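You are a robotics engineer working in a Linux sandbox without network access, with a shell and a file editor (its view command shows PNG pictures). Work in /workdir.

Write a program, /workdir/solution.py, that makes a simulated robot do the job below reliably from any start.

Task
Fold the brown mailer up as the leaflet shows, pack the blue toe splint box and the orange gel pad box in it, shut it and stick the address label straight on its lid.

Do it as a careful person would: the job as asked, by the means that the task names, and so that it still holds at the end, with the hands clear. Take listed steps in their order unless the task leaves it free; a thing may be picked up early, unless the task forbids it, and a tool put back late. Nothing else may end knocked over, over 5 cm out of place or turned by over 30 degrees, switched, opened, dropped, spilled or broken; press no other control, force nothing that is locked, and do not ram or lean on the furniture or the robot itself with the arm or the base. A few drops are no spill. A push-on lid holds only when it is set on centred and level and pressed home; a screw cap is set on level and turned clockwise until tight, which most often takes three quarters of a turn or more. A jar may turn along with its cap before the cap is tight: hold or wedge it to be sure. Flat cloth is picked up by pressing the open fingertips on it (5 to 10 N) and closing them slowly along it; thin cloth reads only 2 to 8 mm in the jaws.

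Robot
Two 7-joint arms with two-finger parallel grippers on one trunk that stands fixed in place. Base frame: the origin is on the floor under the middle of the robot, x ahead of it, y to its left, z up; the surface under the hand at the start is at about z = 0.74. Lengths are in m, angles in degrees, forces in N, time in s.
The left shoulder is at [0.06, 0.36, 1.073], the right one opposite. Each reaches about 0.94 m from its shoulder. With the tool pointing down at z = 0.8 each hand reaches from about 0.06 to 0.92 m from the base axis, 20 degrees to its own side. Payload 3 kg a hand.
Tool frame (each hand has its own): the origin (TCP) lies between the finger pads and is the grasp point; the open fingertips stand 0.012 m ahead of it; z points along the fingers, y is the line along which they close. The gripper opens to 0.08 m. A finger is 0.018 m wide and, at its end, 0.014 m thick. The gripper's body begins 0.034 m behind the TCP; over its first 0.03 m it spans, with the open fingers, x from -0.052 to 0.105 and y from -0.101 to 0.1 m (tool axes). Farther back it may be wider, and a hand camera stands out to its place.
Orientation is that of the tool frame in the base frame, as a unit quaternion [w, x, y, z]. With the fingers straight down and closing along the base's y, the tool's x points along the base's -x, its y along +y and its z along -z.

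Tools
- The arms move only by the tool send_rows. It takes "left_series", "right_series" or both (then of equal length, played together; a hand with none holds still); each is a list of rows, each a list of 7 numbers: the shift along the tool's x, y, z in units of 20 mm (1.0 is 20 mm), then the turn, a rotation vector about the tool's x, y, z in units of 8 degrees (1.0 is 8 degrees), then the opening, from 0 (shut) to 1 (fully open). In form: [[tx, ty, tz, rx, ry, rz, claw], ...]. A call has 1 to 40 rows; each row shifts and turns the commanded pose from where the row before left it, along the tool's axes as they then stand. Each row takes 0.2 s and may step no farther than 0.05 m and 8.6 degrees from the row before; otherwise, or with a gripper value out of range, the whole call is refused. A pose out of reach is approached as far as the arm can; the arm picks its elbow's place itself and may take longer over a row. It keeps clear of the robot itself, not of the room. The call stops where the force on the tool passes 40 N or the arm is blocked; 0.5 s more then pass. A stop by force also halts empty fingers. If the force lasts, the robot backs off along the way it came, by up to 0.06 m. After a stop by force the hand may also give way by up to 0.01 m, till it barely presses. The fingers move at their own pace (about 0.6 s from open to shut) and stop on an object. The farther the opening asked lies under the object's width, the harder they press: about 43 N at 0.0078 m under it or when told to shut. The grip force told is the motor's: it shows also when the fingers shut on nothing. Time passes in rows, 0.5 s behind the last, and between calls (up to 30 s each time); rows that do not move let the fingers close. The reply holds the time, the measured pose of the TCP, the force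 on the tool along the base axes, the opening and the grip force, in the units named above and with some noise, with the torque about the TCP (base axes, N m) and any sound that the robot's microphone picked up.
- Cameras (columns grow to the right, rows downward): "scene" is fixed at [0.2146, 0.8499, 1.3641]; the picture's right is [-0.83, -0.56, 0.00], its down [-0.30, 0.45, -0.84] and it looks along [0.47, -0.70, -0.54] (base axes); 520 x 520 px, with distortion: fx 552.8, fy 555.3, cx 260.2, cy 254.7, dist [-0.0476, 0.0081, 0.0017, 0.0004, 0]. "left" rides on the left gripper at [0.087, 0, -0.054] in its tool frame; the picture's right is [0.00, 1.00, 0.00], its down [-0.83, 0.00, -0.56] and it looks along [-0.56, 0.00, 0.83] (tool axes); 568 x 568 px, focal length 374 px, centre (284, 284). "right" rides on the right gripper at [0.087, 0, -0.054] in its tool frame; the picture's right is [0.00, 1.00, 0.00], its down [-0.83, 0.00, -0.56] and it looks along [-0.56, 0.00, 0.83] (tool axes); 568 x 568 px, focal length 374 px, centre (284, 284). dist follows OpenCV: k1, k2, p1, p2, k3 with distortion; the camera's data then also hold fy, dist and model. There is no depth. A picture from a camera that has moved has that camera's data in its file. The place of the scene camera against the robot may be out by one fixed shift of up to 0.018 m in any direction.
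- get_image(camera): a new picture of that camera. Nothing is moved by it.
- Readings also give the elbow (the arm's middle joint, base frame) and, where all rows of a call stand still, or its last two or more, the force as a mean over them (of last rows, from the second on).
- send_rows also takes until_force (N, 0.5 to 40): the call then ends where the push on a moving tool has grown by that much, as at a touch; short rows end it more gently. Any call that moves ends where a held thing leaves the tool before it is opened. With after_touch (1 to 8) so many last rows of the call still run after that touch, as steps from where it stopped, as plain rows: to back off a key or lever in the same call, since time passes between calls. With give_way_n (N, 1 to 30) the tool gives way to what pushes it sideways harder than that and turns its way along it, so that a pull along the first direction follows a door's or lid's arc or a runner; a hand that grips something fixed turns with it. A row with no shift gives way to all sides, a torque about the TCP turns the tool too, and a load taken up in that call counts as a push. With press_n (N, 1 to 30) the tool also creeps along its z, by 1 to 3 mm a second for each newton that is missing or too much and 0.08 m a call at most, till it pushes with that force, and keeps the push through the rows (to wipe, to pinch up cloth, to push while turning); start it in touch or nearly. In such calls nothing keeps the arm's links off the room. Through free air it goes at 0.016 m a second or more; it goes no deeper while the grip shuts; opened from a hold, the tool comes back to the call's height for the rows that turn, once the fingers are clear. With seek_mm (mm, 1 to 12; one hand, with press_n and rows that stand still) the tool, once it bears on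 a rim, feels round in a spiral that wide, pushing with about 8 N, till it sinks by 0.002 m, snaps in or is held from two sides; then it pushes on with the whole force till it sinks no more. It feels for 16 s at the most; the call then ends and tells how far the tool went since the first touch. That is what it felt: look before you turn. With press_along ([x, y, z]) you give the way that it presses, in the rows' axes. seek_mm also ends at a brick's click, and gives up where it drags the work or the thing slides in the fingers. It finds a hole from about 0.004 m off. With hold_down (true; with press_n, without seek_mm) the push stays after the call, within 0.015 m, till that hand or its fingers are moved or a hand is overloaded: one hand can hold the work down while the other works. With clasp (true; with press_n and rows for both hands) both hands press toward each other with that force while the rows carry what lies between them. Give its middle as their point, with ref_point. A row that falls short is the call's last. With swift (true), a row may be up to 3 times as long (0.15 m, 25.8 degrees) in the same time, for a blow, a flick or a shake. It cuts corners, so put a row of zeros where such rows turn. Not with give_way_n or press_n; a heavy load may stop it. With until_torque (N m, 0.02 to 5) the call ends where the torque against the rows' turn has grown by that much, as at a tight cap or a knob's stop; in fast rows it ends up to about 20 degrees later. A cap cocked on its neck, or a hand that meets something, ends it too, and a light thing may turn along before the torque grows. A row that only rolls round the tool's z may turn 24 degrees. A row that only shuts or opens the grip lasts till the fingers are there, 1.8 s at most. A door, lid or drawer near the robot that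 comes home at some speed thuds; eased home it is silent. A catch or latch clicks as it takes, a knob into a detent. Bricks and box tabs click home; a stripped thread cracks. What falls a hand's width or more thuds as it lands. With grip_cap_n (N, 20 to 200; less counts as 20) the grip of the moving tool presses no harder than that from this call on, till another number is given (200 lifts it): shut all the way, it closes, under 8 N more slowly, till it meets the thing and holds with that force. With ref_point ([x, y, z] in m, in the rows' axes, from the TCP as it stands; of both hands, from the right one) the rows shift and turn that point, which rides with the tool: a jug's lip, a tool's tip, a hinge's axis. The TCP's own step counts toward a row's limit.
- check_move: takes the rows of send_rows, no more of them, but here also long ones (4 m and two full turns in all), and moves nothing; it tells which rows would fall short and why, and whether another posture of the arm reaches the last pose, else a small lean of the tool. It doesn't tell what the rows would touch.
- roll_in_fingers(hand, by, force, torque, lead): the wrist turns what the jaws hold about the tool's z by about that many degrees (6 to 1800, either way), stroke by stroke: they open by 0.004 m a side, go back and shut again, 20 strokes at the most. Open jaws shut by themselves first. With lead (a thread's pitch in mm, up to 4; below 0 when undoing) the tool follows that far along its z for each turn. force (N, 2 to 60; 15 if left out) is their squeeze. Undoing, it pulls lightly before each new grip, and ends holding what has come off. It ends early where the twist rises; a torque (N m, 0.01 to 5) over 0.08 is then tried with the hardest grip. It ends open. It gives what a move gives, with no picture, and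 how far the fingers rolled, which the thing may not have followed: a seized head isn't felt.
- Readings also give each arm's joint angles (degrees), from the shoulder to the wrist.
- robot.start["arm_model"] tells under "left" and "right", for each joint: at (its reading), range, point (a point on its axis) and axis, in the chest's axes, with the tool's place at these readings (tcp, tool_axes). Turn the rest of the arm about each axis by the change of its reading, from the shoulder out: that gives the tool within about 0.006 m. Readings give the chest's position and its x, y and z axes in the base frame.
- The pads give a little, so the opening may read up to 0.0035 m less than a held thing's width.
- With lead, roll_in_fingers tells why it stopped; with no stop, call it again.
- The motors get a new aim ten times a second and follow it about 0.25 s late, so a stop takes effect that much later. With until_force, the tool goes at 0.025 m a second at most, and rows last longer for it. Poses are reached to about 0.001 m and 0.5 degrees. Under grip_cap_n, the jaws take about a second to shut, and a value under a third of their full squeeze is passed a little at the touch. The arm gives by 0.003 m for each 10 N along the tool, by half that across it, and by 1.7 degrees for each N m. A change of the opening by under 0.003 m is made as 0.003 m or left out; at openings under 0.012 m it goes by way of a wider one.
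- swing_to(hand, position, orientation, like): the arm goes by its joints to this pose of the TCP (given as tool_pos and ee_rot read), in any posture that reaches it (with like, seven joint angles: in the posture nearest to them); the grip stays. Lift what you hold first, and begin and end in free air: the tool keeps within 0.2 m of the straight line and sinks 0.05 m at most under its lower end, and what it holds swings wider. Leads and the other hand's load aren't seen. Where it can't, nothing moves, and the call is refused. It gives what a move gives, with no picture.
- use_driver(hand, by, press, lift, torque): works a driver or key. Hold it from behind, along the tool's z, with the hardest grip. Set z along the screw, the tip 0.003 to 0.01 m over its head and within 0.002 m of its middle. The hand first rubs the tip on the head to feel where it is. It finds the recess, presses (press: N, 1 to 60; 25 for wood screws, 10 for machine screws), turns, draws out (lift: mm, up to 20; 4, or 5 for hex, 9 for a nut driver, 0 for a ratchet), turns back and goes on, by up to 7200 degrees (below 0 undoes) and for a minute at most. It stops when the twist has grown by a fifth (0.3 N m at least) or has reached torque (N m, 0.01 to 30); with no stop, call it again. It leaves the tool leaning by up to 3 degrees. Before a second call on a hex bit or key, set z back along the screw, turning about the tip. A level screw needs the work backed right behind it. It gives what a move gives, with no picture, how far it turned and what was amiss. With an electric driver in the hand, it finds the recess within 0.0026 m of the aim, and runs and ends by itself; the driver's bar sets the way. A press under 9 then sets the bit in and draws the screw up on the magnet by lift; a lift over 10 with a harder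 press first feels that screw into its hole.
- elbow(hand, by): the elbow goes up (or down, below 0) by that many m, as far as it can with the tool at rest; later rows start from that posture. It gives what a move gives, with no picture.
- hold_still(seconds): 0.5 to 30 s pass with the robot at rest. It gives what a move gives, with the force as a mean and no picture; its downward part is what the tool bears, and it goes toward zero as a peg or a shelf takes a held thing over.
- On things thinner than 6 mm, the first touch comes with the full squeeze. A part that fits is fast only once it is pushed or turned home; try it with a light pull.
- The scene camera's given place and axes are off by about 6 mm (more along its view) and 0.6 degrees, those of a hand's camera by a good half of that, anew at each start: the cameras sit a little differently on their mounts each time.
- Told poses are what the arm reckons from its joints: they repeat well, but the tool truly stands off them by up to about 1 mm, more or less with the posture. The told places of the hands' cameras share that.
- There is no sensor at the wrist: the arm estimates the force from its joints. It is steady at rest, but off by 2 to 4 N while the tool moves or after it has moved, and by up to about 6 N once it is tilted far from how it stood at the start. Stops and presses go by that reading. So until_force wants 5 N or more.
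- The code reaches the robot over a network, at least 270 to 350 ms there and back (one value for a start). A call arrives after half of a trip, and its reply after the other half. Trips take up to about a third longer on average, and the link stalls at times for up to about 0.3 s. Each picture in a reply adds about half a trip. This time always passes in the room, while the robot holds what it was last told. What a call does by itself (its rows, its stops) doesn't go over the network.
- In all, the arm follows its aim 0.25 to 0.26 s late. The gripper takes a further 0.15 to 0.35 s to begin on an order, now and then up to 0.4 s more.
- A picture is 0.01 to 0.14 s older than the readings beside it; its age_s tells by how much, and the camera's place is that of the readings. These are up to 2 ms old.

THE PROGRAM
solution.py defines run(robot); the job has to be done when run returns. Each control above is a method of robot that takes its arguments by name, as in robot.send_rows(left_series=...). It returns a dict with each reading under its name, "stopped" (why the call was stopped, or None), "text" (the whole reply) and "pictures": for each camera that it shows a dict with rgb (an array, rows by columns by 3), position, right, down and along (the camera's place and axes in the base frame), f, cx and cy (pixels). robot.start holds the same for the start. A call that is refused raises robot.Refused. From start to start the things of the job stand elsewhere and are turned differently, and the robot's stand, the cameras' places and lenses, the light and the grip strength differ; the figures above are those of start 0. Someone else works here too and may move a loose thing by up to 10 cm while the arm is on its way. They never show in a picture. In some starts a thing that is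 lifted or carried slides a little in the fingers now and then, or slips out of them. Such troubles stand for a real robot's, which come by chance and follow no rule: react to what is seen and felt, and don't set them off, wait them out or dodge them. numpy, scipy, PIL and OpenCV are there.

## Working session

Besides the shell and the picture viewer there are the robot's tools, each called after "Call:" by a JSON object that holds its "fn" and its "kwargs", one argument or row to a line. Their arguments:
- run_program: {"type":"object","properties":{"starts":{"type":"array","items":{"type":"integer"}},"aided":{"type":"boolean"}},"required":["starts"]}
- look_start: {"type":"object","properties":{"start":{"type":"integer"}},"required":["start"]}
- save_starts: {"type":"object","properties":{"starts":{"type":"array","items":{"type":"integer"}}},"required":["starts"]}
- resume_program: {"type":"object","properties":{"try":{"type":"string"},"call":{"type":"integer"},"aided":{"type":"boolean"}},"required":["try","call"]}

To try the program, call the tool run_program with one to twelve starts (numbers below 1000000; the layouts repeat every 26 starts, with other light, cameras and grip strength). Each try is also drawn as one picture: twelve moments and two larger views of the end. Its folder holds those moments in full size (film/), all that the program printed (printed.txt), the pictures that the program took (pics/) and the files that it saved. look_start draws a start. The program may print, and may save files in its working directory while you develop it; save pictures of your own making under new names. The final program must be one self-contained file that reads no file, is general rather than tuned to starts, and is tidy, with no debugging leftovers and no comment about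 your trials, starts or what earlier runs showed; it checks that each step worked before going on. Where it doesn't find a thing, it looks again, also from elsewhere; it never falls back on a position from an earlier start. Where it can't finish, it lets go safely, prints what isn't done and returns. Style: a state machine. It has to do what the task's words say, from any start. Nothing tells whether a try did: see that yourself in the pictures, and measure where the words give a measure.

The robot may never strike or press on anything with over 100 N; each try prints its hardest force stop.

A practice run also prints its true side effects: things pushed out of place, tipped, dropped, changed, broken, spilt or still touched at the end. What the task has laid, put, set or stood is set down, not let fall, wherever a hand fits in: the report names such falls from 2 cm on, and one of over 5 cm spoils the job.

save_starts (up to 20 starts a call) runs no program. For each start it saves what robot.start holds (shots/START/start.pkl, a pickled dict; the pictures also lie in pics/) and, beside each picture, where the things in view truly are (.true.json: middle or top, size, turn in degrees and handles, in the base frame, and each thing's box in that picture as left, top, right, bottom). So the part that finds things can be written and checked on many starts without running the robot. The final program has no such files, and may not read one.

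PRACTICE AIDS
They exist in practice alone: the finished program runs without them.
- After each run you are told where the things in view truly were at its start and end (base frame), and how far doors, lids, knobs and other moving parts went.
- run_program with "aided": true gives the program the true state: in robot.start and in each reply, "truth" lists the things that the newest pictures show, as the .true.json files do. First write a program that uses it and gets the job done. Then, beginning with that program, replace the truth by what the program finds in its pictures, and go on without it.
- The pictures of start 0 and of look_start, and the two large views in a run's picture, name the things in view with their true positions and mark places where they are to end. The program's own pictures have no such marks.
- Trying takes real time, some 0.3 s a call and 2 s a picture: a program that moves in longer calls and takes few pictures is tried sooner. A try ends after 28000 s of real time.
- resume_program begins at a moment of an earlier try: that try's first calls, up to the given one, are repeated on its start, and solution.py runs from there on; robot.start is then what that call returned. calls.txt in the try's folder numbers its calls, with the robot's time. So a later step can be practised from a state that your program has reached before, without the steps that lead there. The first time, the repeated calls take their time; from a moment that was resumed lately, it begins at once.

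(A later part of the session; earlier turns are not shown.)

```bash
cd /workdir && wc -l src/*.py && cat src/4_job.py
```

```text
  397 src/1_motion.py
  406 src/2_vision.py
  252 src/3_plan.py
  641 src/4_job.py
 1696 total


# ---------------------------------------------------------------- the job

class State(Enum):
    SURVEY = 'find the things'
    CLEAR = 'move the two boxes out of the way'
    WINGS = 'crease the wings of the lid'
    TUCK = 'crease the tuck flap'
    BACK_WALL = 'raise the back wall'
    FRONT_WALL = 'raise the front wall'
    LEFT_EARS = 'fold the left ears in'
    RIGHT_EARS = 'fold the right ears in'
    RIGHT_WALL = 'roll the right wall in'
    LEFT_WALL = 'roll the left wall in'
    PACK_BLUE = 'pack the toe splint box'
    PACK_ORANGE = 'pack the gel pad box'
    SHUT = 'shut the lid'
    LABEL = 'lay the label on the lid'
    DAB = 'press the label down'
    DONE = 'done'


TRIES = 4


def require(condition, trouble):
    if not condition:
        raise Setback(trouble)


class Job:
    """Each state looks, acts and checks, and returns the next one. After a Setback the hands
    are drawn clear and the state begins anew."""

    def __init__(self, robot):
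        self.arms = Arms(robot)
        self.eyes = Eyes(self.arms)
        self.state, self.tries = State.SURVEY, 0
        self.table = self.mailer = None
        self.taken_at = None        # the pose at which the left hand took the box that it carries
        self.aside = 0              # how far the mailer has been slid away from a box that lay too near it

    def run(self):
        while self.state is not State.DONE and self.tries < TRIES:
            try:
                self.step()
            except (Setback, self.arms.robot.Refused) as trouble:
                print('Could not %s: %s.' % (self.state.value, trouble))
                self.tries += 1
                self.draw_clear()
        states = list(State)
        undone = [state.value for state in states[states.index(self.state):-1]]
        print('Not done: %s.' % '; '.join(undone) if undone else 'The mailer is packed, shut and labelled.')

    def step(self):
        if self.tries and self.table:
            self.watch()
        self.state, self.tries = getattr(self, self.state.name.lower())(), 0

    def draw_clear(self):
        """Sets down what is carried, opens the fingers and draws both hands back and then up."""
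        arms = self.arms
        arms.bearing.clear()
        hands = sorted(HANDS, key=lambda hand: (arms.opening(hand) < 7, -arms.aim[hand].height))
        for rise, hand in itertools.product((False, True), hands):
            try:
                if hand == 'left' and self.taken_at:
                    self.put_down(self.taken_at, self.headroom())
                arms.aim[hand] = arms.measured(hand)
                if arms.aim[hand].height < 195 and rise:
                    arms.move(hand, arms.aim[hand].above(200), 20)
                elif arms.aim[hand].height < 195:
                    arms.grip(hand, max(arms.opening(hand), 30), grip_cap_n=200)
                    arms.move(hand, arms.aim[hand].backed(60), 12)
            except (Setback, arms.robot.Refused) as trouble:
                print('The %s hand is not clear: %s.' % (hand, trouble))

    # ------------------------------------------------------------ looking

    def views_from(self, height=250, **poses):
        self.arms.travel(height, **poses)
        return self.eyes.views(list(poses))

    def scan(self):
        """Four views of the whole table, from other places at each new try."""
        dx, dy = 0.05 * ray(130 * self.tries) * bool(self.tries)
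        return [view for x, left, right, spin in ((0.45, 0.35, -0.2, 0), (0.6, 0.33, -0.15, 60)) for view in
                self.views_from(left=overhead(np.array([x + dx, left + dy]), 270, spin=spin),
                                right=overhead(np.array([x + dx, right + dy]), 270, spin=-spin))]

    def look(self, views, fresh=None):
        """Updates the mailer from the views; fresh holds the angles expected of hinges that have just been folded."""
        found = track_mailer(views, self.mailer, fresh or {})
        require(found, 'the mailer is not in sight')
        self.mailer = found

    def retire(self, *hands):
        """Takes these hands, or both, to the places from which they watch the mailer."""
        arms = self.arms
        goals = {hand: lookout(hand, frame_of(self.mailer).at(0, PIVOT)) for hand in hands or HANDS}
        arms.release({hand: arms.aim[hand].above(self.headroom(arms.aim[hand], goal)) for hand, goal in goals.items()})
        for hand, goal in goals.items():
            arms.swing(hand, goal)

    def watch(self, fresh=None):
        """Looks at the mailer with both hands, if need be a second time from farther apart."""
        self.retire()
        views = self.eyes.views()
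        try:
            self.look(views, fresh)
        except Setback:
            self.look(views + self.scan(), fresh)

    def has_moved(self, views):
        """Whether somebody has moved the mailer; if so, its new place is noted."""
        found = track_mailer(views, self.mailer, {})
        require(found, 'the mailer is not in sight')
        moved = apart(found, self.mailer) > 10 or abs(found['yaw'] - self.mailer['yaw']) > 4
        if moved:
            self.mailer = found
        return moved

    def confirm(self, hand):
        require(not self.has_moved(self.eyes.views([hand])), 'the mailer has moved')

    def require_angle(self, hinge, low, high):
        name = hinge if isinstance(hinge, str) else hinge[0]
        require(low <= self.mailer[hinge] <= high, 'the %s stands at %.0f degrees' % (name, self.mailer[hinge]))

    def headroom(self, *poses):
        """A height at which the fingertips pass over the feeder and the mailer, or over its parts along these poses."""
        corners = np.vstack(MAILER.solids(self.mailer))
        if poses:
            line = np.linspace(poses[0].tip, poses[-1].tip, 12)
            corners = corners[cdist(corners[:, :2], line[:, :2]).min(1) < 0.15]
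        return max(120, (corners[:, 2].max(initial=0) - TABLE) * 1000 + 45)

    def survey(self):
        views = self.scan()
        mailer = search(MAILER, views, [view.brown for view in views], {'x': 620, 'y': 60, 'yaw': 0}, 264, 180, 12)
        middle = frame_of(mailer).at(0, PIVOT)
        across = self.views_from(**{hand: lookout(hand, middle, 0.14) for hand in HANDS})
        behind = self.views_from(200, **{hand: overhead(np.array([0.68, middle[1] + 0.15 * sense]), 200, spin=-150 * sense)
                                         for hand, sense in OUTWARD.items()})
        every = views + across + behind
        masks = [view.brown for view in every]
        mailer, _ = fit(MAILER, every, masks, mailer, ROUGH, (24, 12))
        self.mailer, share = fit(MAILER, every, masks, mailer, ROUGH, (12, 6, 4, 3), self.eyes.mount)
        require(share > 0.7, 'the mailer is not in sight')
        edge = table_edge(views[:2] + across, 0, np.arange(0.3, 0.56, 0.001), np.arange(-0.4, 0.5, 0.004))
        require(edge, "the table's front edge is not in sight")
        left = table_edge(views[2:3], 1, np.arange(0.5, 0.95, 0.002), np.arange(edge + 0.03, edge + 0.6, 0.004))
        require(left, "the table's left edge is not in sight")
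        table = Table(edge, left)
        table.things = {name: find_good(views[::2], name, table.bounds) or find_good(every, name, table.bounds)
                        for name in GOODS}
        table.things['feeder'] = find_feeder(views[1::2], table.bounds)
        for name, state in table.things.items():
            require(state, 'the %s box is not in sight' % name)
        table.choose_lane()
        self.table = table
        return State.CLEAR

    # ------------------------------------------------------------ the two boxes

    def find(self, name):
        """Hovers over a box till it is seen right below the left hand."""
        things, bounds = self.table.things, self.table.bounds
        for _ in range(4):
            before = things[name]
            views = self.views_from(self.headroom(), left=grasp_pose(before, 80).raised(111))
            found = find_good(views, name, bounds) or find_good(self.scan(), name, bounds)
            require(found, 'the %s box is not in sight' % name)
            things[name] = found
            if apart(found, before) < 25:
                return
        raise Setback('the %s box does not keep its place' % name)

    def pick(self, name):
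        arms, state = self.arms, self.table.things[name]
        room = min(clearance(other, size, border(state, GOODS[name])).min() for other, size in self.table.others(name))
        grasp = grasp_pose(state, 76 if room > 35 else 62)
        arms.travel(0, left=grasp.raised(35))
        found = find_good(self.eyes.views(['left']), name, self.table.bounds)
        require(found and apart(found, state) < 15, 'the %s box has moved' % name)
        arms.feel('left', grasp)
        arms.grip('left', 0, grip_cap_n=20)
        require(abs(arms.opening('left') + 1.5 - GOODS[name][1]) < 4, 'the %s box is not in the fingers' % name)
        self.taken_at = arms.aim['left']
        self.carry(name, self.taken_at.raised(30))

    def carry(self, name, keys, step=20):
        self.arms.move('left', keys, step)
        if self.arms.opening('left') < GOODS[name][1] - 8:
            self.taken_at = None
            raise Setback('the %s box slipped out of the fingers' % name)

    def put_down(self, pose, height):
        arms, self.taken_at = self.arms, None
        arms.travel(height, left=pose.but(gap=0).raised(12))
        arms.move('left', pose.but(gap=0), 4, until_force=8)
        arms.grip('left', 66, grip_cap_n=200)
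        arms.lift('left', 40)

    def clear(self):
        table = self.table
        for name in sorted(GOODS, key=lambda name: -table.things[name]['y']):
            if table.in_the_way(name, table.things[name]) > -15:
                self.find(name)
            if table.in_the_way(name, table.things[name]) > 0:
                spot = table.parking(name, self.mailer)
                self.pick(name)
                self.carry(name, grasp_pose(spot, 0).raised(30))
                table.things[name] = spot
                self.put_down(grasp_pose(spot, 0), 0)
                self.find(name)
                require(table.in_the_way(name, table.things[name]) < 15, 'the %s box is still in the way' % name)
        return State.WINGS

    # ------------------------------------------------------------ the flat blank

    def place(self, goal, slack=1):
        """Drags the blank to goal and returns its frame there."""
        for _ in range(12):
            frame = frame_of(self.mailer, goal.side)
            off = [*(goal.centre - frame.centre)[:2] * 1000, wrap(goal.yaw - frame.yaw)]
            if (np.abs(off) < slack * np.array([3.5, 10, 1.5])).all():
                return frame
            self.drag(*self.table.plan_drag(self.mailer, goal))
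        raise Setback('the mailer does not come to its place')

    def drag(self, end, hand, u):
        """One stroke toward end, with the open fingers pressed on the card while the other hand watches."""
        arms, watcher = self.arms, other(hand)
        frames = glide(frame_of(self.mailer), end, 6, 1.8, PIVOT)
        frames = [frame for frame in frames if abs(frame.yaw - frames[0].yaw) < 101]
        spots, way = np.array([frame.at(u, 0) for frame in frames]), frames[-1].yaw - frames[0].yaw
        first = frames[0].pose((u, 0, 9), 90 if 'back' in self.mailer else 0, gap=78)
        outermost = max([*spots, frames[-1].at(0, PIVOT)], key=lambda spot: spot[1] * OUTWARD[watcher])
        near = np.linalg.norm(arms.aim[hand].tip - first.tip) < 0.06
        arms.travel(30 if near else self.headroom(), **{
            hand: first.but(spin=wrap(first.spin, SPIN_MID[hand] - way / 2, 180)),
            watcher: lookout(watcher, (frames[-1].at(0, PIVOT)[0], outermost[1]))})
        arms.press(hand, 21, 6)
        if not near:
            self.confirm(watcher)
        pressed, last = arms.aim[hand], spots[-1] - spots[-2]
        spots[-1] += 0.0025 * last / (np.linalg.norm(last) + 1e-4)        # the arm and the pads give a little
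        arms.move(hand, [pressed.but(tip=spot + UP * pressed.height / 1000,
                                     spin=pressed.spin + 1.06 * (frame.yaw - frames[0].yaw))
                         for spot, frame in zip(spots[1:], frames[1:])])
        self.mailer.update(state_of(frames[-1]))
        arms.lift(hand, 30)
        self.look(self.eyes.views([watcher]))

    def approach(self, hand, keys):
        """The keys, led by a pose above the first to which the hand can swing from its lookout."""
        start = lookout(hand, frame_of(self.mailer).at(0, PIVOT))
        return [keys[0].above(self.headroom(start, keys[0]))] + keys

    def pin(self, hand, pose, force, work):
        """Holds the blank down with one hand, checks its place with the other and takes that to its work."""
        arms, work = self.arms, self.approach(other(hand), work)
        self.retire()
        arms.enter(hand, self.approach(hand, [pose]), work)
        arms.move(hand, [pose.raised(50), pose], 25)
        arms.press(hand, force, 6)
        self.confirm(other(hand))
        arms.enter(other(hand), work)

    def crease(self, hand, hold, pose_at, length, deep, seconds):
        """While the other hand presses at hold, gets under an overhanging flap and bends it to deep,
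        so that it springs back to about upright."""
        arms, outside, last = self.arms, pose_at(-16, length + 12), pose_at(60)
        self.pin(other(hand), hold, 21, [outside] + arc(pose_at, -16, deep, 20) + [last, last.above(120)])
        arms.move(hand, outside.raised(32))
        arms.feel(hand, outside)
        arms.move(hand, pose_at(-16), 12)
        arms.move(hand, arc(pose_at, -16, deep))
        arms.wait(seconds)
        arms.move(hand, arc(pose_at, deep, 60))
        arms.lift(other(hand), 30)

    def wings(self):
        for side in (1, -1):
            angle = self.mailer.get(('wing', side), 0)
            if angle < 79:
                frame = self.place(self.table.station(155, 90, side), 1.6)
                worker, holder = hands_of(frame)
                hold = frame.pose((-44, 113, 10), 180, (-15 * (holder == 'right'), 0), 44)
                self.crease(worker, hold, partial(wing_pose, frame), 51, 151 if angle > 50 else 145, 5)
                self.watch({('wing', side): 86})
        for side in (1, -1):
            self.require_angle(('wing', side), 79, 100)
        return State.TUCK

    def tuck(self):
        frame = self.place(self.table.station(32, 0, -1))
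        hold = frame.pose((-20, 144, 12), -90, (0, -24), 50)
        self.crease('left', hold, partial(tuck_pose, frame), 55, 160, 10 + 8 * self.tries)
        self.watch({'tuck': 98})
        self.require_angle('tuck', 75, 115)
        return State.BACK_WALL

    def back_wall(self):
        """Led by the tuck flap, the lid and the back wall first rise as one. A push along them then bends
< truncated lines 314-335 >
...163, 159, 155, 151)]):
                arms.move('left', pose, 12)
            arms.move('left', bent((66, 3, 55), (78, 14, 66)), 6)
        arms.move('left', over, 6)
        arms.wait(8 + 5 * self.tries)
        arms.move('left', bent((150, 46, 65), (135, 42, 65), (115, 36, 68), (100, 31, 72), (88, 27, 78)), 6)
        arms.grip('left', 36)
        arms.move('left', arms.aim['left'].backed(50))
        arms.lift('right', 20)
        self.mailer.update({('back ear', side): -42 for side in (1, -1)})
        self.watch({'back': 85, 'lid': -62, 'tuck': 49})
        self.require_angle('back', 68, 100)
        return State.FRONT_WALL

    def front_wall(self):
        frame = self.place(self.table.station(32, 0, -1), 3)
        self.crease('right', frame.pose((-111, 21, 10), 90, gap=80), partial(front_pose, frame), 60, 139, 28)
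        self.watch({'front': 79})
        self.require_angle('front', 62, 100)
        return State.LEFT_EARS

    # ------------------------------------------------------------ the ends

    def pinch(self, hand, what, thickness):
        self.arms.send({hand: [self.arms.aim[hand].but(gap=0)] * 3})
        require(abs(self.arms.opening(hand) - thickness) < 0.3 * thickness + 0.7, what + ' is not in the fingers')

    def way_out(self, pinch):
        return [pinch.backed(50), pinch.backed(50).above(self.headroom(pinch)).but(lean=(0, 0))]

    def let_go(self, hand):
        self.retire(other(hand))
        self.arms.grip(hand, 34)
        self.arms.move(hand, self.way_out(self.arms.aim[hand]), 20)

    def hold(self, goal, work=None, lean=(0, 0)):
        """Pinches the front wall with the holding hand of goal and slides the mailer there by it,
        in a posture that leaves the other hand room for its work."""
        arms, (hand, worker), frame = self.arms, hands_of(goal), frame_of(self.mailer, goal.side)
        steps = glide(frame, Frame(goal.centre, wrap(goal.yaw, frame.yaw)), 15, 6)
        slide, pinch = [front_pinch(step, lean) for step in steps], frame.shifted(front_pinch(frame, lean, 34), v=-4)
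        self.retire()
        arms.enter(hand, self.approach(hand, [pinch.backed(45)] + slide), work, self.way_out(slide[-1]))
        arms.move(hand, pinch.backed(45))
        self.confirm(worker)
        arms.move(hand, [pinch, front_pinch(frame, lean, 34)], 15)
        self.pinch(hand, 'the front wall', CARD)
        arms.move(hand, slide)
        self.mailer.update(state_of(goal))
        require(arms.opening(hand) > CARD / 2, 'the front wall slipped out of the fingers')

    def fold_ears(self, side):
        arms, frame = self.arms, self.table.station(110, -90, side) if side < 0 else self.table.station(80, -105, 1, -30)
        holder, hand = hands_of(frame)
        ways = {ear: ear_paths(frame, ear) for ear in EAR_SWEEPS}
        self.hold(frame, sum(ways['front ear'], []), (-22, -4))       # leaning out, so that the ear clears the base
        for ear, (come, sweep, leave) in ways.items():
            if self.mailer.get((ear, side), 0) < (70 if self.tries > 1 else 58):
                arms.enter(hand, come + sweep + leave)
                arms.move(hand, come[1])
                arms.move(hand, sweep[0], 15)
                arms.move(hand, sweep[1:], 9)
                arms.wait(3 + 5 * self.tries)
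                arms.move(hand, leave, 12)
                self.retire(hand)
        self.let_go(holder)
        self.watch({(ear, side): 83 for ear in ways})
        for ear in ways:
            self.require_angle((ear, side), 58, 180)

    def left_ears(self):
        self.fold_ears(-1)
        return State.RIGHT_EARS

    def right_ears(self):
        self.fold_ears(1)
        return State.RIGHT_WALL

    def roll_wall(self, side):
        arms, frame = self.arms, self.table.station(25, -90, side, 110) if side < 0 else self.table.station(80, -105)
        holder, hand = hands_of(frame)
        under, up, over, down = roll_paths(frame)
        out = [wall_pose(frame, 32, 34, 95), wall_pose(frame, 90, 34, 95), wall_pose(frame, 120, 34, 167)]
        way = [under[0].above(120), *under, *up, *over, *down, wall_pose(frame, 20, 34), *out]
        self.hold(frame, way, (-22, 0))
        if side > 0:        # a back wall that sags under the lid lifts its ear into the way of the fold
            nudge = nudge_path(frame)
            arms.enter(hand, nudge)
            arms.move(hand, nudge[1:3])
            arms.move(hand, nudge[3:6], 8)
            arms.move(hand, nudge[6:])
        arms.enter(hand, way)
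        arms.move(hand, under[0])
        arms.feel(hand, under[1])
        arms.move(hand, under[2], 12)
        arms.move(hand, up)
        arms.move(hand, over, 6)
        arms.move(hand, down, 6, 5)
        latched = self.latch(hand, frame)
        arms.move(hand, out, 12)
        self.let_go(holder)
        self.watch({(panel, side): 90 for panel in ('outer', 'top', 'inner')})
        require(latched, 'the tabs of the wall did not click home')
        self.require_angle(('outer', side), 75, 105)

    def latch(self, hand, frame):
        """Squeezes the double wall flat and bears down on it with the palm, while the fingers keep its tabs
        over their slots. Returns whether they have clicked home."""
        arms = self.arms
        arms.heard = ''
        for gap in (8.7, 8.3, 9, 8, 8.5):
            arms.move(hand, wall_pose(frame, 28, 34), 6)
            arms.grip(hand, 0)
            arms.wait(6)
            arms.grip(hand, 16)
            arms.send({hand: [wall_pose(frame, 28, gap)] * 4})
            arms.move(hand, arms.aim[hand].raised(-6), 3)
            for _ in range(11):
                missing = 33 - np.linalg.norm(arms.force(hand))
                if 'click' in arms.heard:
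                    break
                if missing > 2 and arms.aim[hand].height > 5:
                    arms.move(hand, arms.aim[hand].raised(-min(missing / 4, 3)))
                else:
                    arms.wait(2)
            arms.move(hand, wall_pose(frame, 21, arms.aim[hand].gap), 4)
            arms.grip(hand, 34)
            if 'click' in arms.heard:
                arms.press(hand, 18, 2)
                arms.lift(hand, 12)
                return True
        return False

    def right_wall(self):
        self.roll_wall(1)
        return State.LEFT_WALL

    def left_wall(self):
        self.roll_wall(-1)
        self.mailer['back'] = 90
        return State.PACK_BLUE

    # ------------------------------------------------------------ packing, shutting and labelling

    def bring(self, goal):
        """Slides the folded mailer to goal, unless it is there, and returns its frame."""
        frame = frame_of(self.mailer)
        if np.linalg.norm(goal.centre - frame.centre) > 0.015 or abs(wrap(goal.yaw - frame.yaw)) > 8:
            self.hold(goal.sided(-1))
            self.let_go('right')
            self.watch({'lid': self.mailer['lid']})
        return frame_of(self.mailer, goal.side)

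    def packed(self, name, frame, under):
        """Whether the box is seen lying in the mailer."""
        x, y, _ = frame.at(0, 0)
        views = self.views_from(self.headroom(), left=frame.pose((30, -10, 200), 180, gap=80))
        return bool(find_good(views, name, (x - 0.04, x + 0.04, y - 0.05, y + 0.05), under))

    def pack(self, name, under):
        """Lays a box in the mailer, on the height under. It comes in from the side, below the open lid."""
        arms, frame = self.arms, self.bring(self.table.station(90, -90, right=self.aside))
        if self.tries and self.packed(name, frame, under):
            return
        self.find(name)
        if apart(self.table.things[name], self.mailer) < 220 and not self.aside:
            self.aside = 100
            frame = self.bring(self.table.station(90, -90, right=self.aside))
            self.find(name)
        self.pick(name)

        def pose(u, v, w, lean=0):
            return frame.pose((u, v, w), 180, (0, lean))
        u, v, _ = frame.of(arms.aim['left'].tip)
        self.carry(name, [pose(min(u, -230), v, 42), pose(-210, 0, 45)])
        self.confirm('right')
        self.carry(name, [pose(-175, 0, 92, -12), pose(0, 0, 92, -12), pose(0, 2, max(42, under + 27), -8)], 30)
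        arms.move('left', pose(0, 2, max(27, under + 12), -8), 5, until_force=10)
        self.taken_at = None
        arms.grip('left', GOODS[name][1] + 5.5, grip_cap_n=200)
        arms.move('left', [arms.aim['left'].backed(60), pose(-20, -35, 100).but(gap=60)], 15)
        require(self.packed(name, frame, under), 'the %s box is not in the mailer' % name)

    def pack_blue(self):
        self.pack('blue', CARD)
        return State.PACK_ORANGE

    def pack_orange(self):
        self.pack('orange', CARD + GOODS['blue'][2])
        return State.SHUT

    def shut(self):
        """The left hand raises the lid and bends the tuck flap between its fingers, so that the flap
        goes in behind the front wall. The right hand holds the mailer till the lid is upright."""
        arms, slope, bent = self.arms, 90 + self.mailer['lid'], self.mailer['tuck'] - 5
        wide_open = slope < 90
        frame = self.bring(self.table.station(125, 0, -1)) if wide_open else frame_of(self.mailer, -1)
        pinch, first = side_pinch(frame, 24), straddle_pose(frame, slope, bent)
        come = self.approach('left', [first.backed(110), first.backed(35)])
        bend = [first] + [straddle_pose(frame, max(raised, min(slope, 128)), max(folded, bent)) for raised, folded in (
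            (42, 52), (58, 57), (72, 62), (84, 72), (90, 88), (92, 104), (94, 126))]
        lower = [straddle_pose(frame, *key) for key in (
            (110, 126), (124, 126), (136, 126), (146, 124), (152, 122, 32), (157, 118, 29), (162, 112, 25))
            if key[0] > min(slope, 128)]
        close = [lid_pose(frame, *key) for key in ((163, -14, 64), (167, -6, 66), (173, 4, 66), (180, 8, 66))]
        self.retire()
        if wide_open:
            arms.enter('right', self.approach('right', [pinch.backed(70), pinch]), come + bend, [pinch.backed(100)])
            arms.move('right', [pinch.backed(70), pinch.backed(45)])
            self.confirm('left')
            arms.feel('right', pinch)
            self.pinch('right', 'the side wall', 9)
        arms.enter('left', come + bend, after=lower + close)
        arms.move('left', come)
        arms.move('left', bend, 8)
        arms.wait(5 + 5 * self.tries)
        if wide_open:
            arms.grip('right', 20)
            arms.move('right', [pinch.backed(30), pinch.backed(100)], 25)
            arms.swing('right', lookout('right', frame.centre, 0.28))
        arms.move('left', lower, 5)
        arms.move('left', close, 4)
        arms.move('left', arms.aim['left'].raised(-6), 2)
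        arms.wait(10)
        arms.move('left', arms.aim['left'].raised(30), 5)
        self.mailer.update({('wing', side): 90 for side in (1, -1)})
        self.watch({'lid': 90, 'tuck': 90})
        self.require_angle('lid', 84, 100)
        return State.LABEL

    def find_label(self):
        table = self.table
        for back, spin in ((0.03, 0), (0.05, 40), (0.05, -40)):
            spot = frame_of(table.things['feeder']).at(0, -LABEL_OUT)
            views = self.views_from(200, right=overhead(spot, 200, back, spin))
            table.things['feeder'] = find_feeder(views, table.bounds) or find_feeder(self.scan()[1::2], table.bounds)
            require(table.things['feeder'], 'the feeder is not in sight')
            label = find_label(views, table.things['feeder'])
            if label:
                return frame_of(label)
        raise Setback('there is no label on the feeder')

    def label_on_lid(self):
        self.retire()
        views = self.eyes.views()
        self.look(views)
        return label_over_lid(views, frame_of(self.mailer), LID_HINGE[1], 0)

    def take_label(self):
        """Takes the label in the way that the arm can follow best. Returns the skew and the side of the camera."""
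        arms, label = self.arms, self.find_label()

        def keys(grasp):
            return sum([*taking_paths(label, *grasp), *laying_paths(frame_of(self.mailer), *grasp)], [])

        def merit(grasp):
            return max([own for own, _ in arms.courses('right', keys(grasp))], default=-np.inf) - abs(grasp[0]) / 5
        grasp = max(itertools.product((0, 15, -15, 30, -30), (0, 180)), key=merit)
        reach, peel = taking_paths(label, *grasp)
        arms.enter('right', keys(grasp))
        arms.move('right', reach[:2], 20)
        arms.feel('right', reach[2])
        arms.move('right', peel[:1] * 4 + peel[1:3], 4)
        arms.move('right', peel[3])
        require(arms.opening('right') > 0.15, 'the label is not in the fingers')
        return grasp

    def label(self):
        """Sees how the label sits in the fingers, lays its far end on the lid and holds that while they let go."""
        if self.tries and self.label_on_lid():
            return State.DAB
        arms, (skew, camera) = self.arms, self.take_label()
        for _ in range(TRIES):
            frame = frame_of(self.mailer)
            hover, _, _ = laying_paths(frame, skew, camera)
            arms.move('right', hover)
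            arms.enter('left', [lookout('left', frame.centre, 0.06), dab_pose(frame, 60, 90), dab_pose(frame, 30, 70)])
            views = self.eyes.views(['left'])
            if not track_mailer(views, self.mailer, {}):
                self.retire('left')
                views = self.eyes.views(['left'])
            if not self.has_moved(views):
                break
        held = Frame(hover[1].tip, frame.yaw)
        seen = label_over_lid(views, Frame(held.at(0, LABEL_GRIP), frame.yaw), hover[1].height, -35)
        label = frame_of(seen) if seen else Frame(held.at(0, LABEL_GRIP), frame.yaw)
        _, lower, leave = laying_paths(frame, skew + frame.yaw - label.yaw, camera, label.of(held.centre))
        arms.move('right', [lower[0].raised(12), lower[0]], 12)
        arms.move('right', lower[1:], 3)
        arms.move('left', [dab_pose(frame, 90, 150), dab_pose(frame, 60, 90), dab_pose(frame, 30, 70)], 15)
        arms.press('left', 12, 6)
        arms.move('right', leave[:4], 3)
        arms.move('right', leave[4:])
        arms.lift('left', 15)
        return State.DAB

    def dab(self):
        arms, frame = self.arms, frame_of(self.mailer)
        arms.travel(70, left=dab_pose(frame, 32, 75))
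        for v in range(32, -41, -12):
            arms.move('left', dab_pose(frame, v, 70), 10)
            arms.press('left', 12, 7)
            arms.lift('left', 14)
        self.retire('left')
        arms.move('right', arms.aim['right'].above(200))
        label = self.label_on_lid()
        require(label, 'the label is not seen on the lid')
        require(abs(label['yaw'] - self.mailer['yaw']) < 4 and apart(label, self.mailer) < 15, 'the label is not straight')
        return State.DONE


def run(robot):
    Job(robot).run()
```

```bash
cd /workdir && cat src/1_motion.py
```

```text
"""Folds a roll-end mailer, packs two small boxes in it, shuts it and labels its lid.

Places in the base frame are in m. Places in the frame of a thing (u, v, w) are in mm;
the mailer's u runs along its front wall, its v toward the lid and its w up from the table.
A flat flap can only be lifted where it overhangs the table, so the mailer is turned from
step to step to bring the next flap over the front edge.
"""
import itertools
from enum import Enum
from functools import partial

import cv2
import numpy as np
from scipy.ndimage import map_coordinates
from scipy.optimize import least_squares
from scipy.spatial.distance import cdist
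from scipy.spatial.transform import Rotation

TABLE = 0.74
HANDS = ('left', 'right')
OUTWARD = {'left': 1, 'right': -1}
SHOULDER = {'left': np.array([0.06, 0.36]), 'right': np.array([0.06, -0.36])}
SPIN_MID = {'left': -60, 'right': 60}       # middle of the range in which each wrist turns
UP = np.array([0, 0, 1.0])


class Setback(Exception):
    """A step did not work out and is to be tried again."""


class OutOfReach(Setback):
    """The arm could not take a pose."""


# ---------------------------------------------------------------- geometry

def other(hand):
    return HANDS[hand == 'left']


def turn(degrees):
    return Rotation.from_rotvec(np.radians(degrees)).as_matrix()


def wrap(angle, middle=0, period=360):
    return (angle - middle + period / 2) % period - period / 2 + middle


def ray(angle):
    return np.array([np.cos(np.radians(angle)), np.sin(np.radians(angle))])


def oblong(u0, u1, v0, v1):
    return [(u0, v0), (u1, v0), (u1, v1), (u0, v1)]


class Pose:
    """A hand: the point between its fingertips, its spin about the vertical (0 with the camera
    toward the robot), its lean (degrees toward x and y) and the gap of its fingers (mm)."""

    def __init__(self, tip, spin, lean=(0, 0), gap=0):
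        self.tip, self.spin, self.lean, self.gap = np.array(tip, float), spin, np.array(lean, float), gap
        self.axes = turn([-lean[1], lean[0], 0]) @ turn([0, 0, spin]) @ np.diag([-1.0, 1, -1])
        self.tcp = self.tip - 0.012 * self.axes[:, 2]

    def but(self, **changes):
        return Pose(**{'tip': self.tip, 'spin': self.spin, 'lean': self.lean, 'gap': self.gap, **changes})

    def raised(self, mm):
        return self.but(tip=self.tip + UP * mm / 1000)

    def above(self, height):
        return self.raised(max(0, height - self.height))

    def backed(self, mm):
        return self.but(tip=self.tip - self.axes[:, 2] * mm / 1000)

    def matches(self, pose):
        return np.linalg.norm(self.tip - pose.tip) < 0.003 and abs(self.axes - pose.axes).max() < 0.02

    def points(self, mm):
        return self.tcp + np.asarray(mm) @ self.axes.T / 1000

    @property
    def height(self):
        return (self.tip[2] - TABLE) * 1000


def between(a, b, step=30, swing=8):
    """Poses from a (left out) to b, at most step mm and swing degrees apart."""
    angle = np.hypot(b.spin - a.spin, np.linalg.norm(b.lean - a.lean))
    count = max(1, int(np.ceil(max(np.linalg.norm(b.tip - a.tip) * 1000 / step, angle / swing))))
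    return [Pose(a.tip + (b.tip - a.tip) * k, a.spin + (b.spin - a.spin) * k,
                 a.lean + (b.lean - a.lean) * k, a.gap + (b.gap - a.gap) * k)
            for k in np.arange(1, count + 1) / count]


def arc(pose_at, start, end, step=8):
    return [pose_at(a) for a in np.linspace(start, end, max(1, int(np.ceil(abs(end - start) / step))) + 1)[1:]]


class Frame:
    """The frame of a thing on the table; with side -1 its u is mirrored."""

    def __init__(self, centre, yaw, side=1):
        self.centre, self.yaw, self.side = np.array([centre[0], centre[1], TABLE]), yaw, side
        self.axes = turn([0, 0, yaw]) @ np.diag([side, 1.0, 1])

    def at(self, u, v, w=0):
        return self.centre + self.axes @ np.array([u, v, w]) / 1000

    def of(self, point):
        return (point - self.centre) @ self.axes * 1000

    def sided(self, side):
        return Frame(self.centre, self.yaw, side)

    def pose(self, tip, camera, lean=(0, 0), gap=0, contact=(0, 0, 0)):
        """camera: the direction in which the hand's camera stands out;
        contact: the point of the fingers (tool axes, from their tips) that is put at tip."""
        x = self.axes[:2, :2] @ ray(camera)
        pose = Pose(self.at(*tip), np.degrees(np.arctan2(-x[1], -x[0])), self.axes[:2, :2] @ np.array(lean, float), gap)
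        return pose.but(tip=pose.tip - pose.axes @ (np.array(contact) * [1, self.side, 1]) / 1000)

    def shifted(self, pose, u=0, v=0, w=0):
        return pose.but(tip=pose.tip + self.at(u, v, w) - self.centre)


# The hand as balls (x, y, z, radius in tool axes): body, camera, cable block, wrist and fingers.
HAND_BALLS = np.array([(0, y, z, 30) for y in range(-81, 82, 27) for z in (-56, -82)]
                      + [(95, 0, -66, 26), (55, 0, -83, 16), (-41, 0, -63, 26), (0, 58, -132, 38)]
                      + [(0, 0, z, 50) for z in range(-260, -129, 43)] + [(0, 0, -12, 26)], float)


def hand_balls(tcp, axes):
    return np.c_[tcp * 1000 + HAND_BALLS[:, :3] @ axes.T, HAND_BALLS[:, 3]]


def gap_between(a, b):
    """The gap (mm) between two sets of balls."""
    return (cdist(a[:, :3], b[:, :3]) - a[:, 3, None] - b[:, 3]).min()


def hand_gap(a, b):
    return gap_between(hand_balls(a.tcp, a.axes), hand_balls(b.tcp, b.axes))


class Joints:
    """The joints of an arm (degrees). The robot follows rows with as little motion of them as it can."""

    def __init__(self, start, hand):
        model, chest = start['arm_model'][hand], np.array(start['chest axes'])
        self.hand, self.zero, self.range = hand, np.array(model['at']), np.array(model['range'])
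        self.points = np.array([*model['point'], model['tcp']]) @ chest + start['chest position']
        self.axes, self.tool = np.array(model['axis']) @ chest, (np.array(model['tool_axes']) @ chest).T

    def links(self, angles):
        """The points of the joints and the TCP, the joints' axes and the tool's axes."""
        rotation, points, axes = np.eye(3), [self.points[0]], []
        for i, bend in enumerate(turn(self.axes * (angles - self.zero)[:, None])):
            axes.append(rotation @ self.axes[i])
            rotation = rotation @ bend
            points.append(points[-1] + rotation @ (self.points[i + 1] - self.points[i]))
        return np.array(points), np.array(axes), rotation @ self.tool

    def solve(self, angles, pose):
        """The posture for pose that the arm comes to from angles; None if there is none."""
        for _ in range(25):
            points, axes, tool = self.links(angles)
            error = np.r_[pose.tcp - points[7], 0.3 * Rotation.from_matrix(pose.axes @ tool.T).as_rotvec()]
            if np.linalg.norm(error) < 5e-4:
                return angles
            rates = np.c_[np.cross(axes, points[7] - points[:7]), 0.3 * axes]
            step = np.degrees(rates @ np.linalg.solve(rates.T @ rates + 1e-4 * np.eye(6), error))
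            angles = np.clip(angles + step * min(1, 12 / abs(step).max()), *self.range.T)
        return None

    def rough(self, pose, twist=0, roll=0, bend=50):
        """A first guess of the posture for pose, by the twist of the upper arm and the roll and bend of the wrist."""
        ahead, aside = pose.tcp[:2] - SHOULDER[self.hand]
        bearing = np.degrees(np.arctan2(-OUTWARD[self.hand] * aside, ahead))
        spin = OUTWARD[self.hand] * wrap(pose.spin, SPIN_MID[self.hand])
        return np.array([bearing - 0.8 * twist, 35 - pose.height / 7, twist, 130, roll, bend, bearing + spin - roll])

    def plain(self, pose):
        angles = self.solve(self.rough(pose), pose)
        return self.rough(pose) if angles is None else angles

    def courses(self, path):
        """The postures along a path from each way of taking its first pose, with a merit: a course
        is the better the farther it keeps from the joints' ends and the less it twists and whips."""
        courses = []
        for twist, wrist in itertools.product(range(-60, 73, 12), ((0, 30), (90, 25), (-90, 25), (0, -15))):
            way = [self.solve(self.rough(path[0], twist, *wrist), path[0])]
            if way[0] is None or abs(way[0][2]) > 70 or any(abs(way[0] - known[0]).max() < 7 for _, known in courses):
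                continue
            while len(way) <= len(path) and way[-1] is not None:
                way.append(self.solve(way[-1], path[len(way) - 1]))
            way = np.array([angles for angles in way if angles is not None])
            slack = min((way - self.range[:, 0]).min(), (self.range[:, 1] - way).min(), 15)
            whip = max(abs(np.diff(way, axis=0)).max(), 12) - 12
            courses.append((slack - whip - abs(way[0, 2]) / 6 - 50 * (len(path) + 1 - len(way)), way))
        return courses

    def balls(self, way):
        """The room that the forearm with the wrist takes in these postures, and that of the hand."""
        arm, hand = [], []
        for points, axes, tool in map(self.links, way):
            elbow, wrist, flange = points[3], points[4], points[7] - 0.207 * tool[:, 2]
            centres = [*np.linspace(elbow, wrist, 7)[:6], wrist + 0.03 * axes[5], wrist - 0.03 * axes[5], flange]
            arm.append(np.c_[np.array(centres) * 1000, [75] * 5 + [60] * 3 + [52]])
            hand.append(hand_balls(points[7], tool))
        return np.vstack(arm), np.vstack(hand)


# ---------------------------------------------------------------- motion

class Arms:
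    """Moves the hands along lists of poses and keeps track of where they were sent."""

    def __init__(self, robot):
        self.robot, self.reply = robot, robot.start
        self.bearing = set()        # hands that press on the work and must keep their aim
        self.heard = ''
        self.joints = {hand: Joints(robot.start, hand) for hand in HANDS}
        self.aim = {}
        for hand in HANDS:
            self.aim[hand] = self.measured(hand)

    def measured(self, hand):
        w, x, y, z = self.reply[hand + '_ee_rot']
        axes = Rotation.from_quat([x, y, z, w]).as_matrix()
        back = -axes[:, 2]
        tilt = max(np.hypot(back[0], back[1]), 1e-9)
        lean = back[:2] / tilt * np.degrees(np.arctan2(tilt, back[2]))
        camera = turn([lean[1], -lean[0], 0]) @ axes[:, 0]
        aim = self.aim.get(hand)
        spin = wrap(np.degrees(np.arctan2(-camera[1], -camera[0])), aim.spin if aim else SPIN_MID[hand])
        return Pose(self.reply[hand + '_tool_pos'] - 0.012 * back, spin, lean, aim.gap if aim else self.opening(hand))

    def force(self, hand):
        return np.array(self.reply[hand + '_force'])

    def opening(self, hand):
        return self.reply[hand + '_opening'] * 1000

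    def rows(self, hand, path):
        rows = []
        for a, b in zip([self.aim[hand]] + path, path):
            shift = a.axes.T @ (b.tcp - a.tcp) / 0.02
            swing = np.degrees(Rotation.from_matrix(a.axes.T @ b.axes).as_rotvec()) / 8
            rows.append([float(x) for x in (*shift, *swing, np.clip(b.gap / 80, 0, 1))])
        return rows

    def note(self, reply):
        self.reply = reply
        self.heard += str(reply.get('heard', ''))

    def send(self, paths, **options):
        """Plays the paths together. Returns False if until_force ended them early."""
        paths = {**{hand: [self.aim[hand]] for hand in self.bearing}, **paths}
        count = max(map(len, paths.values()))
        paths = {hand: path + path[-1:] * (count - len(path)) for hand, path in paths.items()}
        while count:
            part = {hand: path[:40] for hand, path in paths.items()}
            self.note(self.robot.send_rows(**{h + '_series': self.rows(h, p) for h, p in part.items()}, **options))
            short, stopped = any('reach' in key for key in self.reply), self.reply['stopped']
            for hand in part:
                self.aim[hand] = part[hand][-1]
                if short or stopped:
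                    self.aim[hand] = self.measured(hand)
            if short:
                raise OutOfReach('a pose was out of reach')
            if stopped and 'left the tool' in stopped:
                return self.send({h: self.rejoin(h, p) for h, p in paths.items()}, **options)
            if stopped and ('limit' in stopped or 'until_force' not in options):
                raise Setback('a hand was stopped: ' + stopped[:80])
            if stopped:
                return False
            paths = {hand: path[40:] for hand, path in paths.items()}
            count = max(0, count - 40)
        return True

    def rejoin(self, hand, path):
        """What is left of an interrupted path."""
        aim = self.aim[hand]
        nearest = int(np.argmin([np.linalg.norm(p.tip - aim.tip) + 1e-3 * abs(p.spin - aim.spin) for p in path]))
        return between(aim, path[nearest], 10) + path[nearest + 1:]

    def path(self, hand, keys, step=30, swing=8, start=None):
        path = [start or self.aim[hand]]
        for key in keys if isinstance(keys, list) else [keys]:
            path += between(path[-1], key.but(spin=wrap(key.spin, path[-1].spin)), step, swing)
        return path[1:]

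    def move(self, hand, keys, step=30, swing=8, **options):
        return self.send({hand: self.path(hand, keys, step, swing)}, **options)

    def routes(self, hand, goal, height):
        """Ways up to height, across and down: turning on the way, at its end, or at its start."""
        start, goal = self.aim[hand], goal.but(spin=wrap(goal.spin, SPIN_MID[hand]))
        a, b = start.above(height), goal.above(height)
        rise = between(start, a, 35) if a.height > start.height + 0.1 else []
        sink = between(b, goal, 25) if b.height > goal.height + 0.1 else []
        turning = [a.but(tip=b.tip), b.but(tip=a.tip)]
        return [rise + across + sink for across in
                [between(a, b, 40)] + [between(a, via, 40) + between(via, b, 40) for via in turning]]

    def travel(self, height, **goals):
        """Takes one hand or both to their goals by the quickest ways that keep them apart."""
        self.bearing -= set(goals)
        ways = [self.routes(h, goals[h], height) if h in goals else [[self.aim[h]]] for h in HANDS]
        plans = []
        for left, right in itertools.product(*ways):
            plans += [(left, right), ([self.aim['left']] * len(right) + left, right),
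                      (left, [self.aim['right']] * len(left) + right)][:3 if len(goals) == 2 else 1]
        enough = min(25, hand_gap(*self.aim.values()) - 2, hand_gap(ways[0][0][-1], ways[1][0][-1]) - 2)

        def merit(plan):
            count = max(map(len, plan))
            gap = min(hand_gap(*(path[min(i, len(path) - 1)] for path in plan)) for i in range(count))
            return min(gap, enough), -count
        self.send({hand: path for hand, path in zip(HANDS, max(plans, key=merit)) if hand in goals})

    def angles(self, hand):
        return np.array(self.reply[hand + '_joint angles'])

    def swing(self, hand, pose, angles=None):
        """Goes through free air by the joints, to pose in the posture nearest to angles, or in the plain one."""
        if angles is None:
            angles = self.joints[hand].plain(pose)
        if self.aim[hand].matches(pose) and abs(self.angles(hand) - angles).max() < 15:
            return
        try:
            self.note(self.robot.swing_to(hand=hand, position=pose.tcp.tolist(), like=angles.tolist(),
                                          orientation=np.roll(Rotation.from_matrix(pose.axes).as_quat(), 1).tolist()))
        except self.robot.Refused:
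            return self.travel(0, **{hand: pose})
        self.aim[hand] = pose.but(spin=wrap(pose.spin, SPIN_MID[hand]), gap=self.aim[hand].gap)
        self.aim[hand] = self.measured(hand)
        if self.reply['stopped']:
            raise Setback('the %s arm was stopped' % hand)

    def courses(self, hand, keys):
        return self.joints[hand].courses(keys[:1] + self.path(hand, keys[1:], 25, 8, keys[0]))

    def enter(self, hand, keys, work=None, after=()):
        """Swings the hand to the first of the keys, in a posture from which it can follow them and those after.
        The posture leaves the arms most room along the keys or, if the other hand has work ahead, during that."""
        def merit(pair):
            (own, _, (arm, fist)), (theirs, (other_arm, other_fist)) = pair
            room = min(gap_between(arm, np.vstack([other_arm, other_fist])), gap_between(fist, other_arm))
            return own + theirs + min(room, 70)
        partner, last = other(hand), len(self.path(hand, keys[1:], 25, 8, keys[0]))
        ours = [(own, way[0], self.joints[hand].balls(way[last::-2][:1 if work else None]))
                for own, way in self.courses(hand, [*keys, *after])]
        others = [(own, self.joints[partner].balls(way[::-2]))
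                  for own, way in (self.courses(partner, work) if work else [(0, [self.angles(partner)])])]
        if not (ours and others):
            raise OutOfReach('the work is out of reach')
        self.swing(hand, keys[0], max(itertools.product(ours, others), key=merit)[0][1])

    def release(self, tops):
        """Raises the hands to these poses and opens them."""
        self.bearing -= set(tops)
        if any(self.aim[hand].gap < 80 or not self.aim[hand].matches(top) for hand, top in tops.items()):
            self.send({hand: self.path(hand, [top, top.but(gap=80)]) for hand, top in tops.items()})

    def feel(self, hand, goal):
        """Goes slowly to a goal that should be free."""
        if not self.move(hand, goal, 5, until_force=12):
            raise Setback('the %s hand met something' % hand)

    def press(self, hand, force, clearance):
        """Bears down on the surface that lies clearance mm under the fingertips; the arm gives 1 mm for 3 N."""
        idle = self.force(hand)[2]
        self.bearing.add(hand)
        self.move(hand, self.aim[hand].raised(-clearance - force / 3), 2.5)
        for _ in range(2):
            missing = force - (self.force(hand)[2] - idle)
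            if abs(missing) < 3:
                break
            self.move(hand, self.aim[hand].raised(-missing / 3), 2.5)

    def lift(self, hand, mm):
        self.bearing.discard(hand)
        self.move(hand, [self.aim[hand].raised(12), self.aim[hand].raised(mm)], 20)
        actual = self.measured(hand)
        if np.linalg.norm(actual.tip - self.aim[hand].tip) > 0.0012:
            self.aim[hand] = actual

    def grip(self, hand, gap, **options):
        self.send({hand: [self.aim[hand].but(gap=gap)]}, **options)

    def wait(self, seconds):
        self.note(self.robot.hold_still(seconds=seconds))
```

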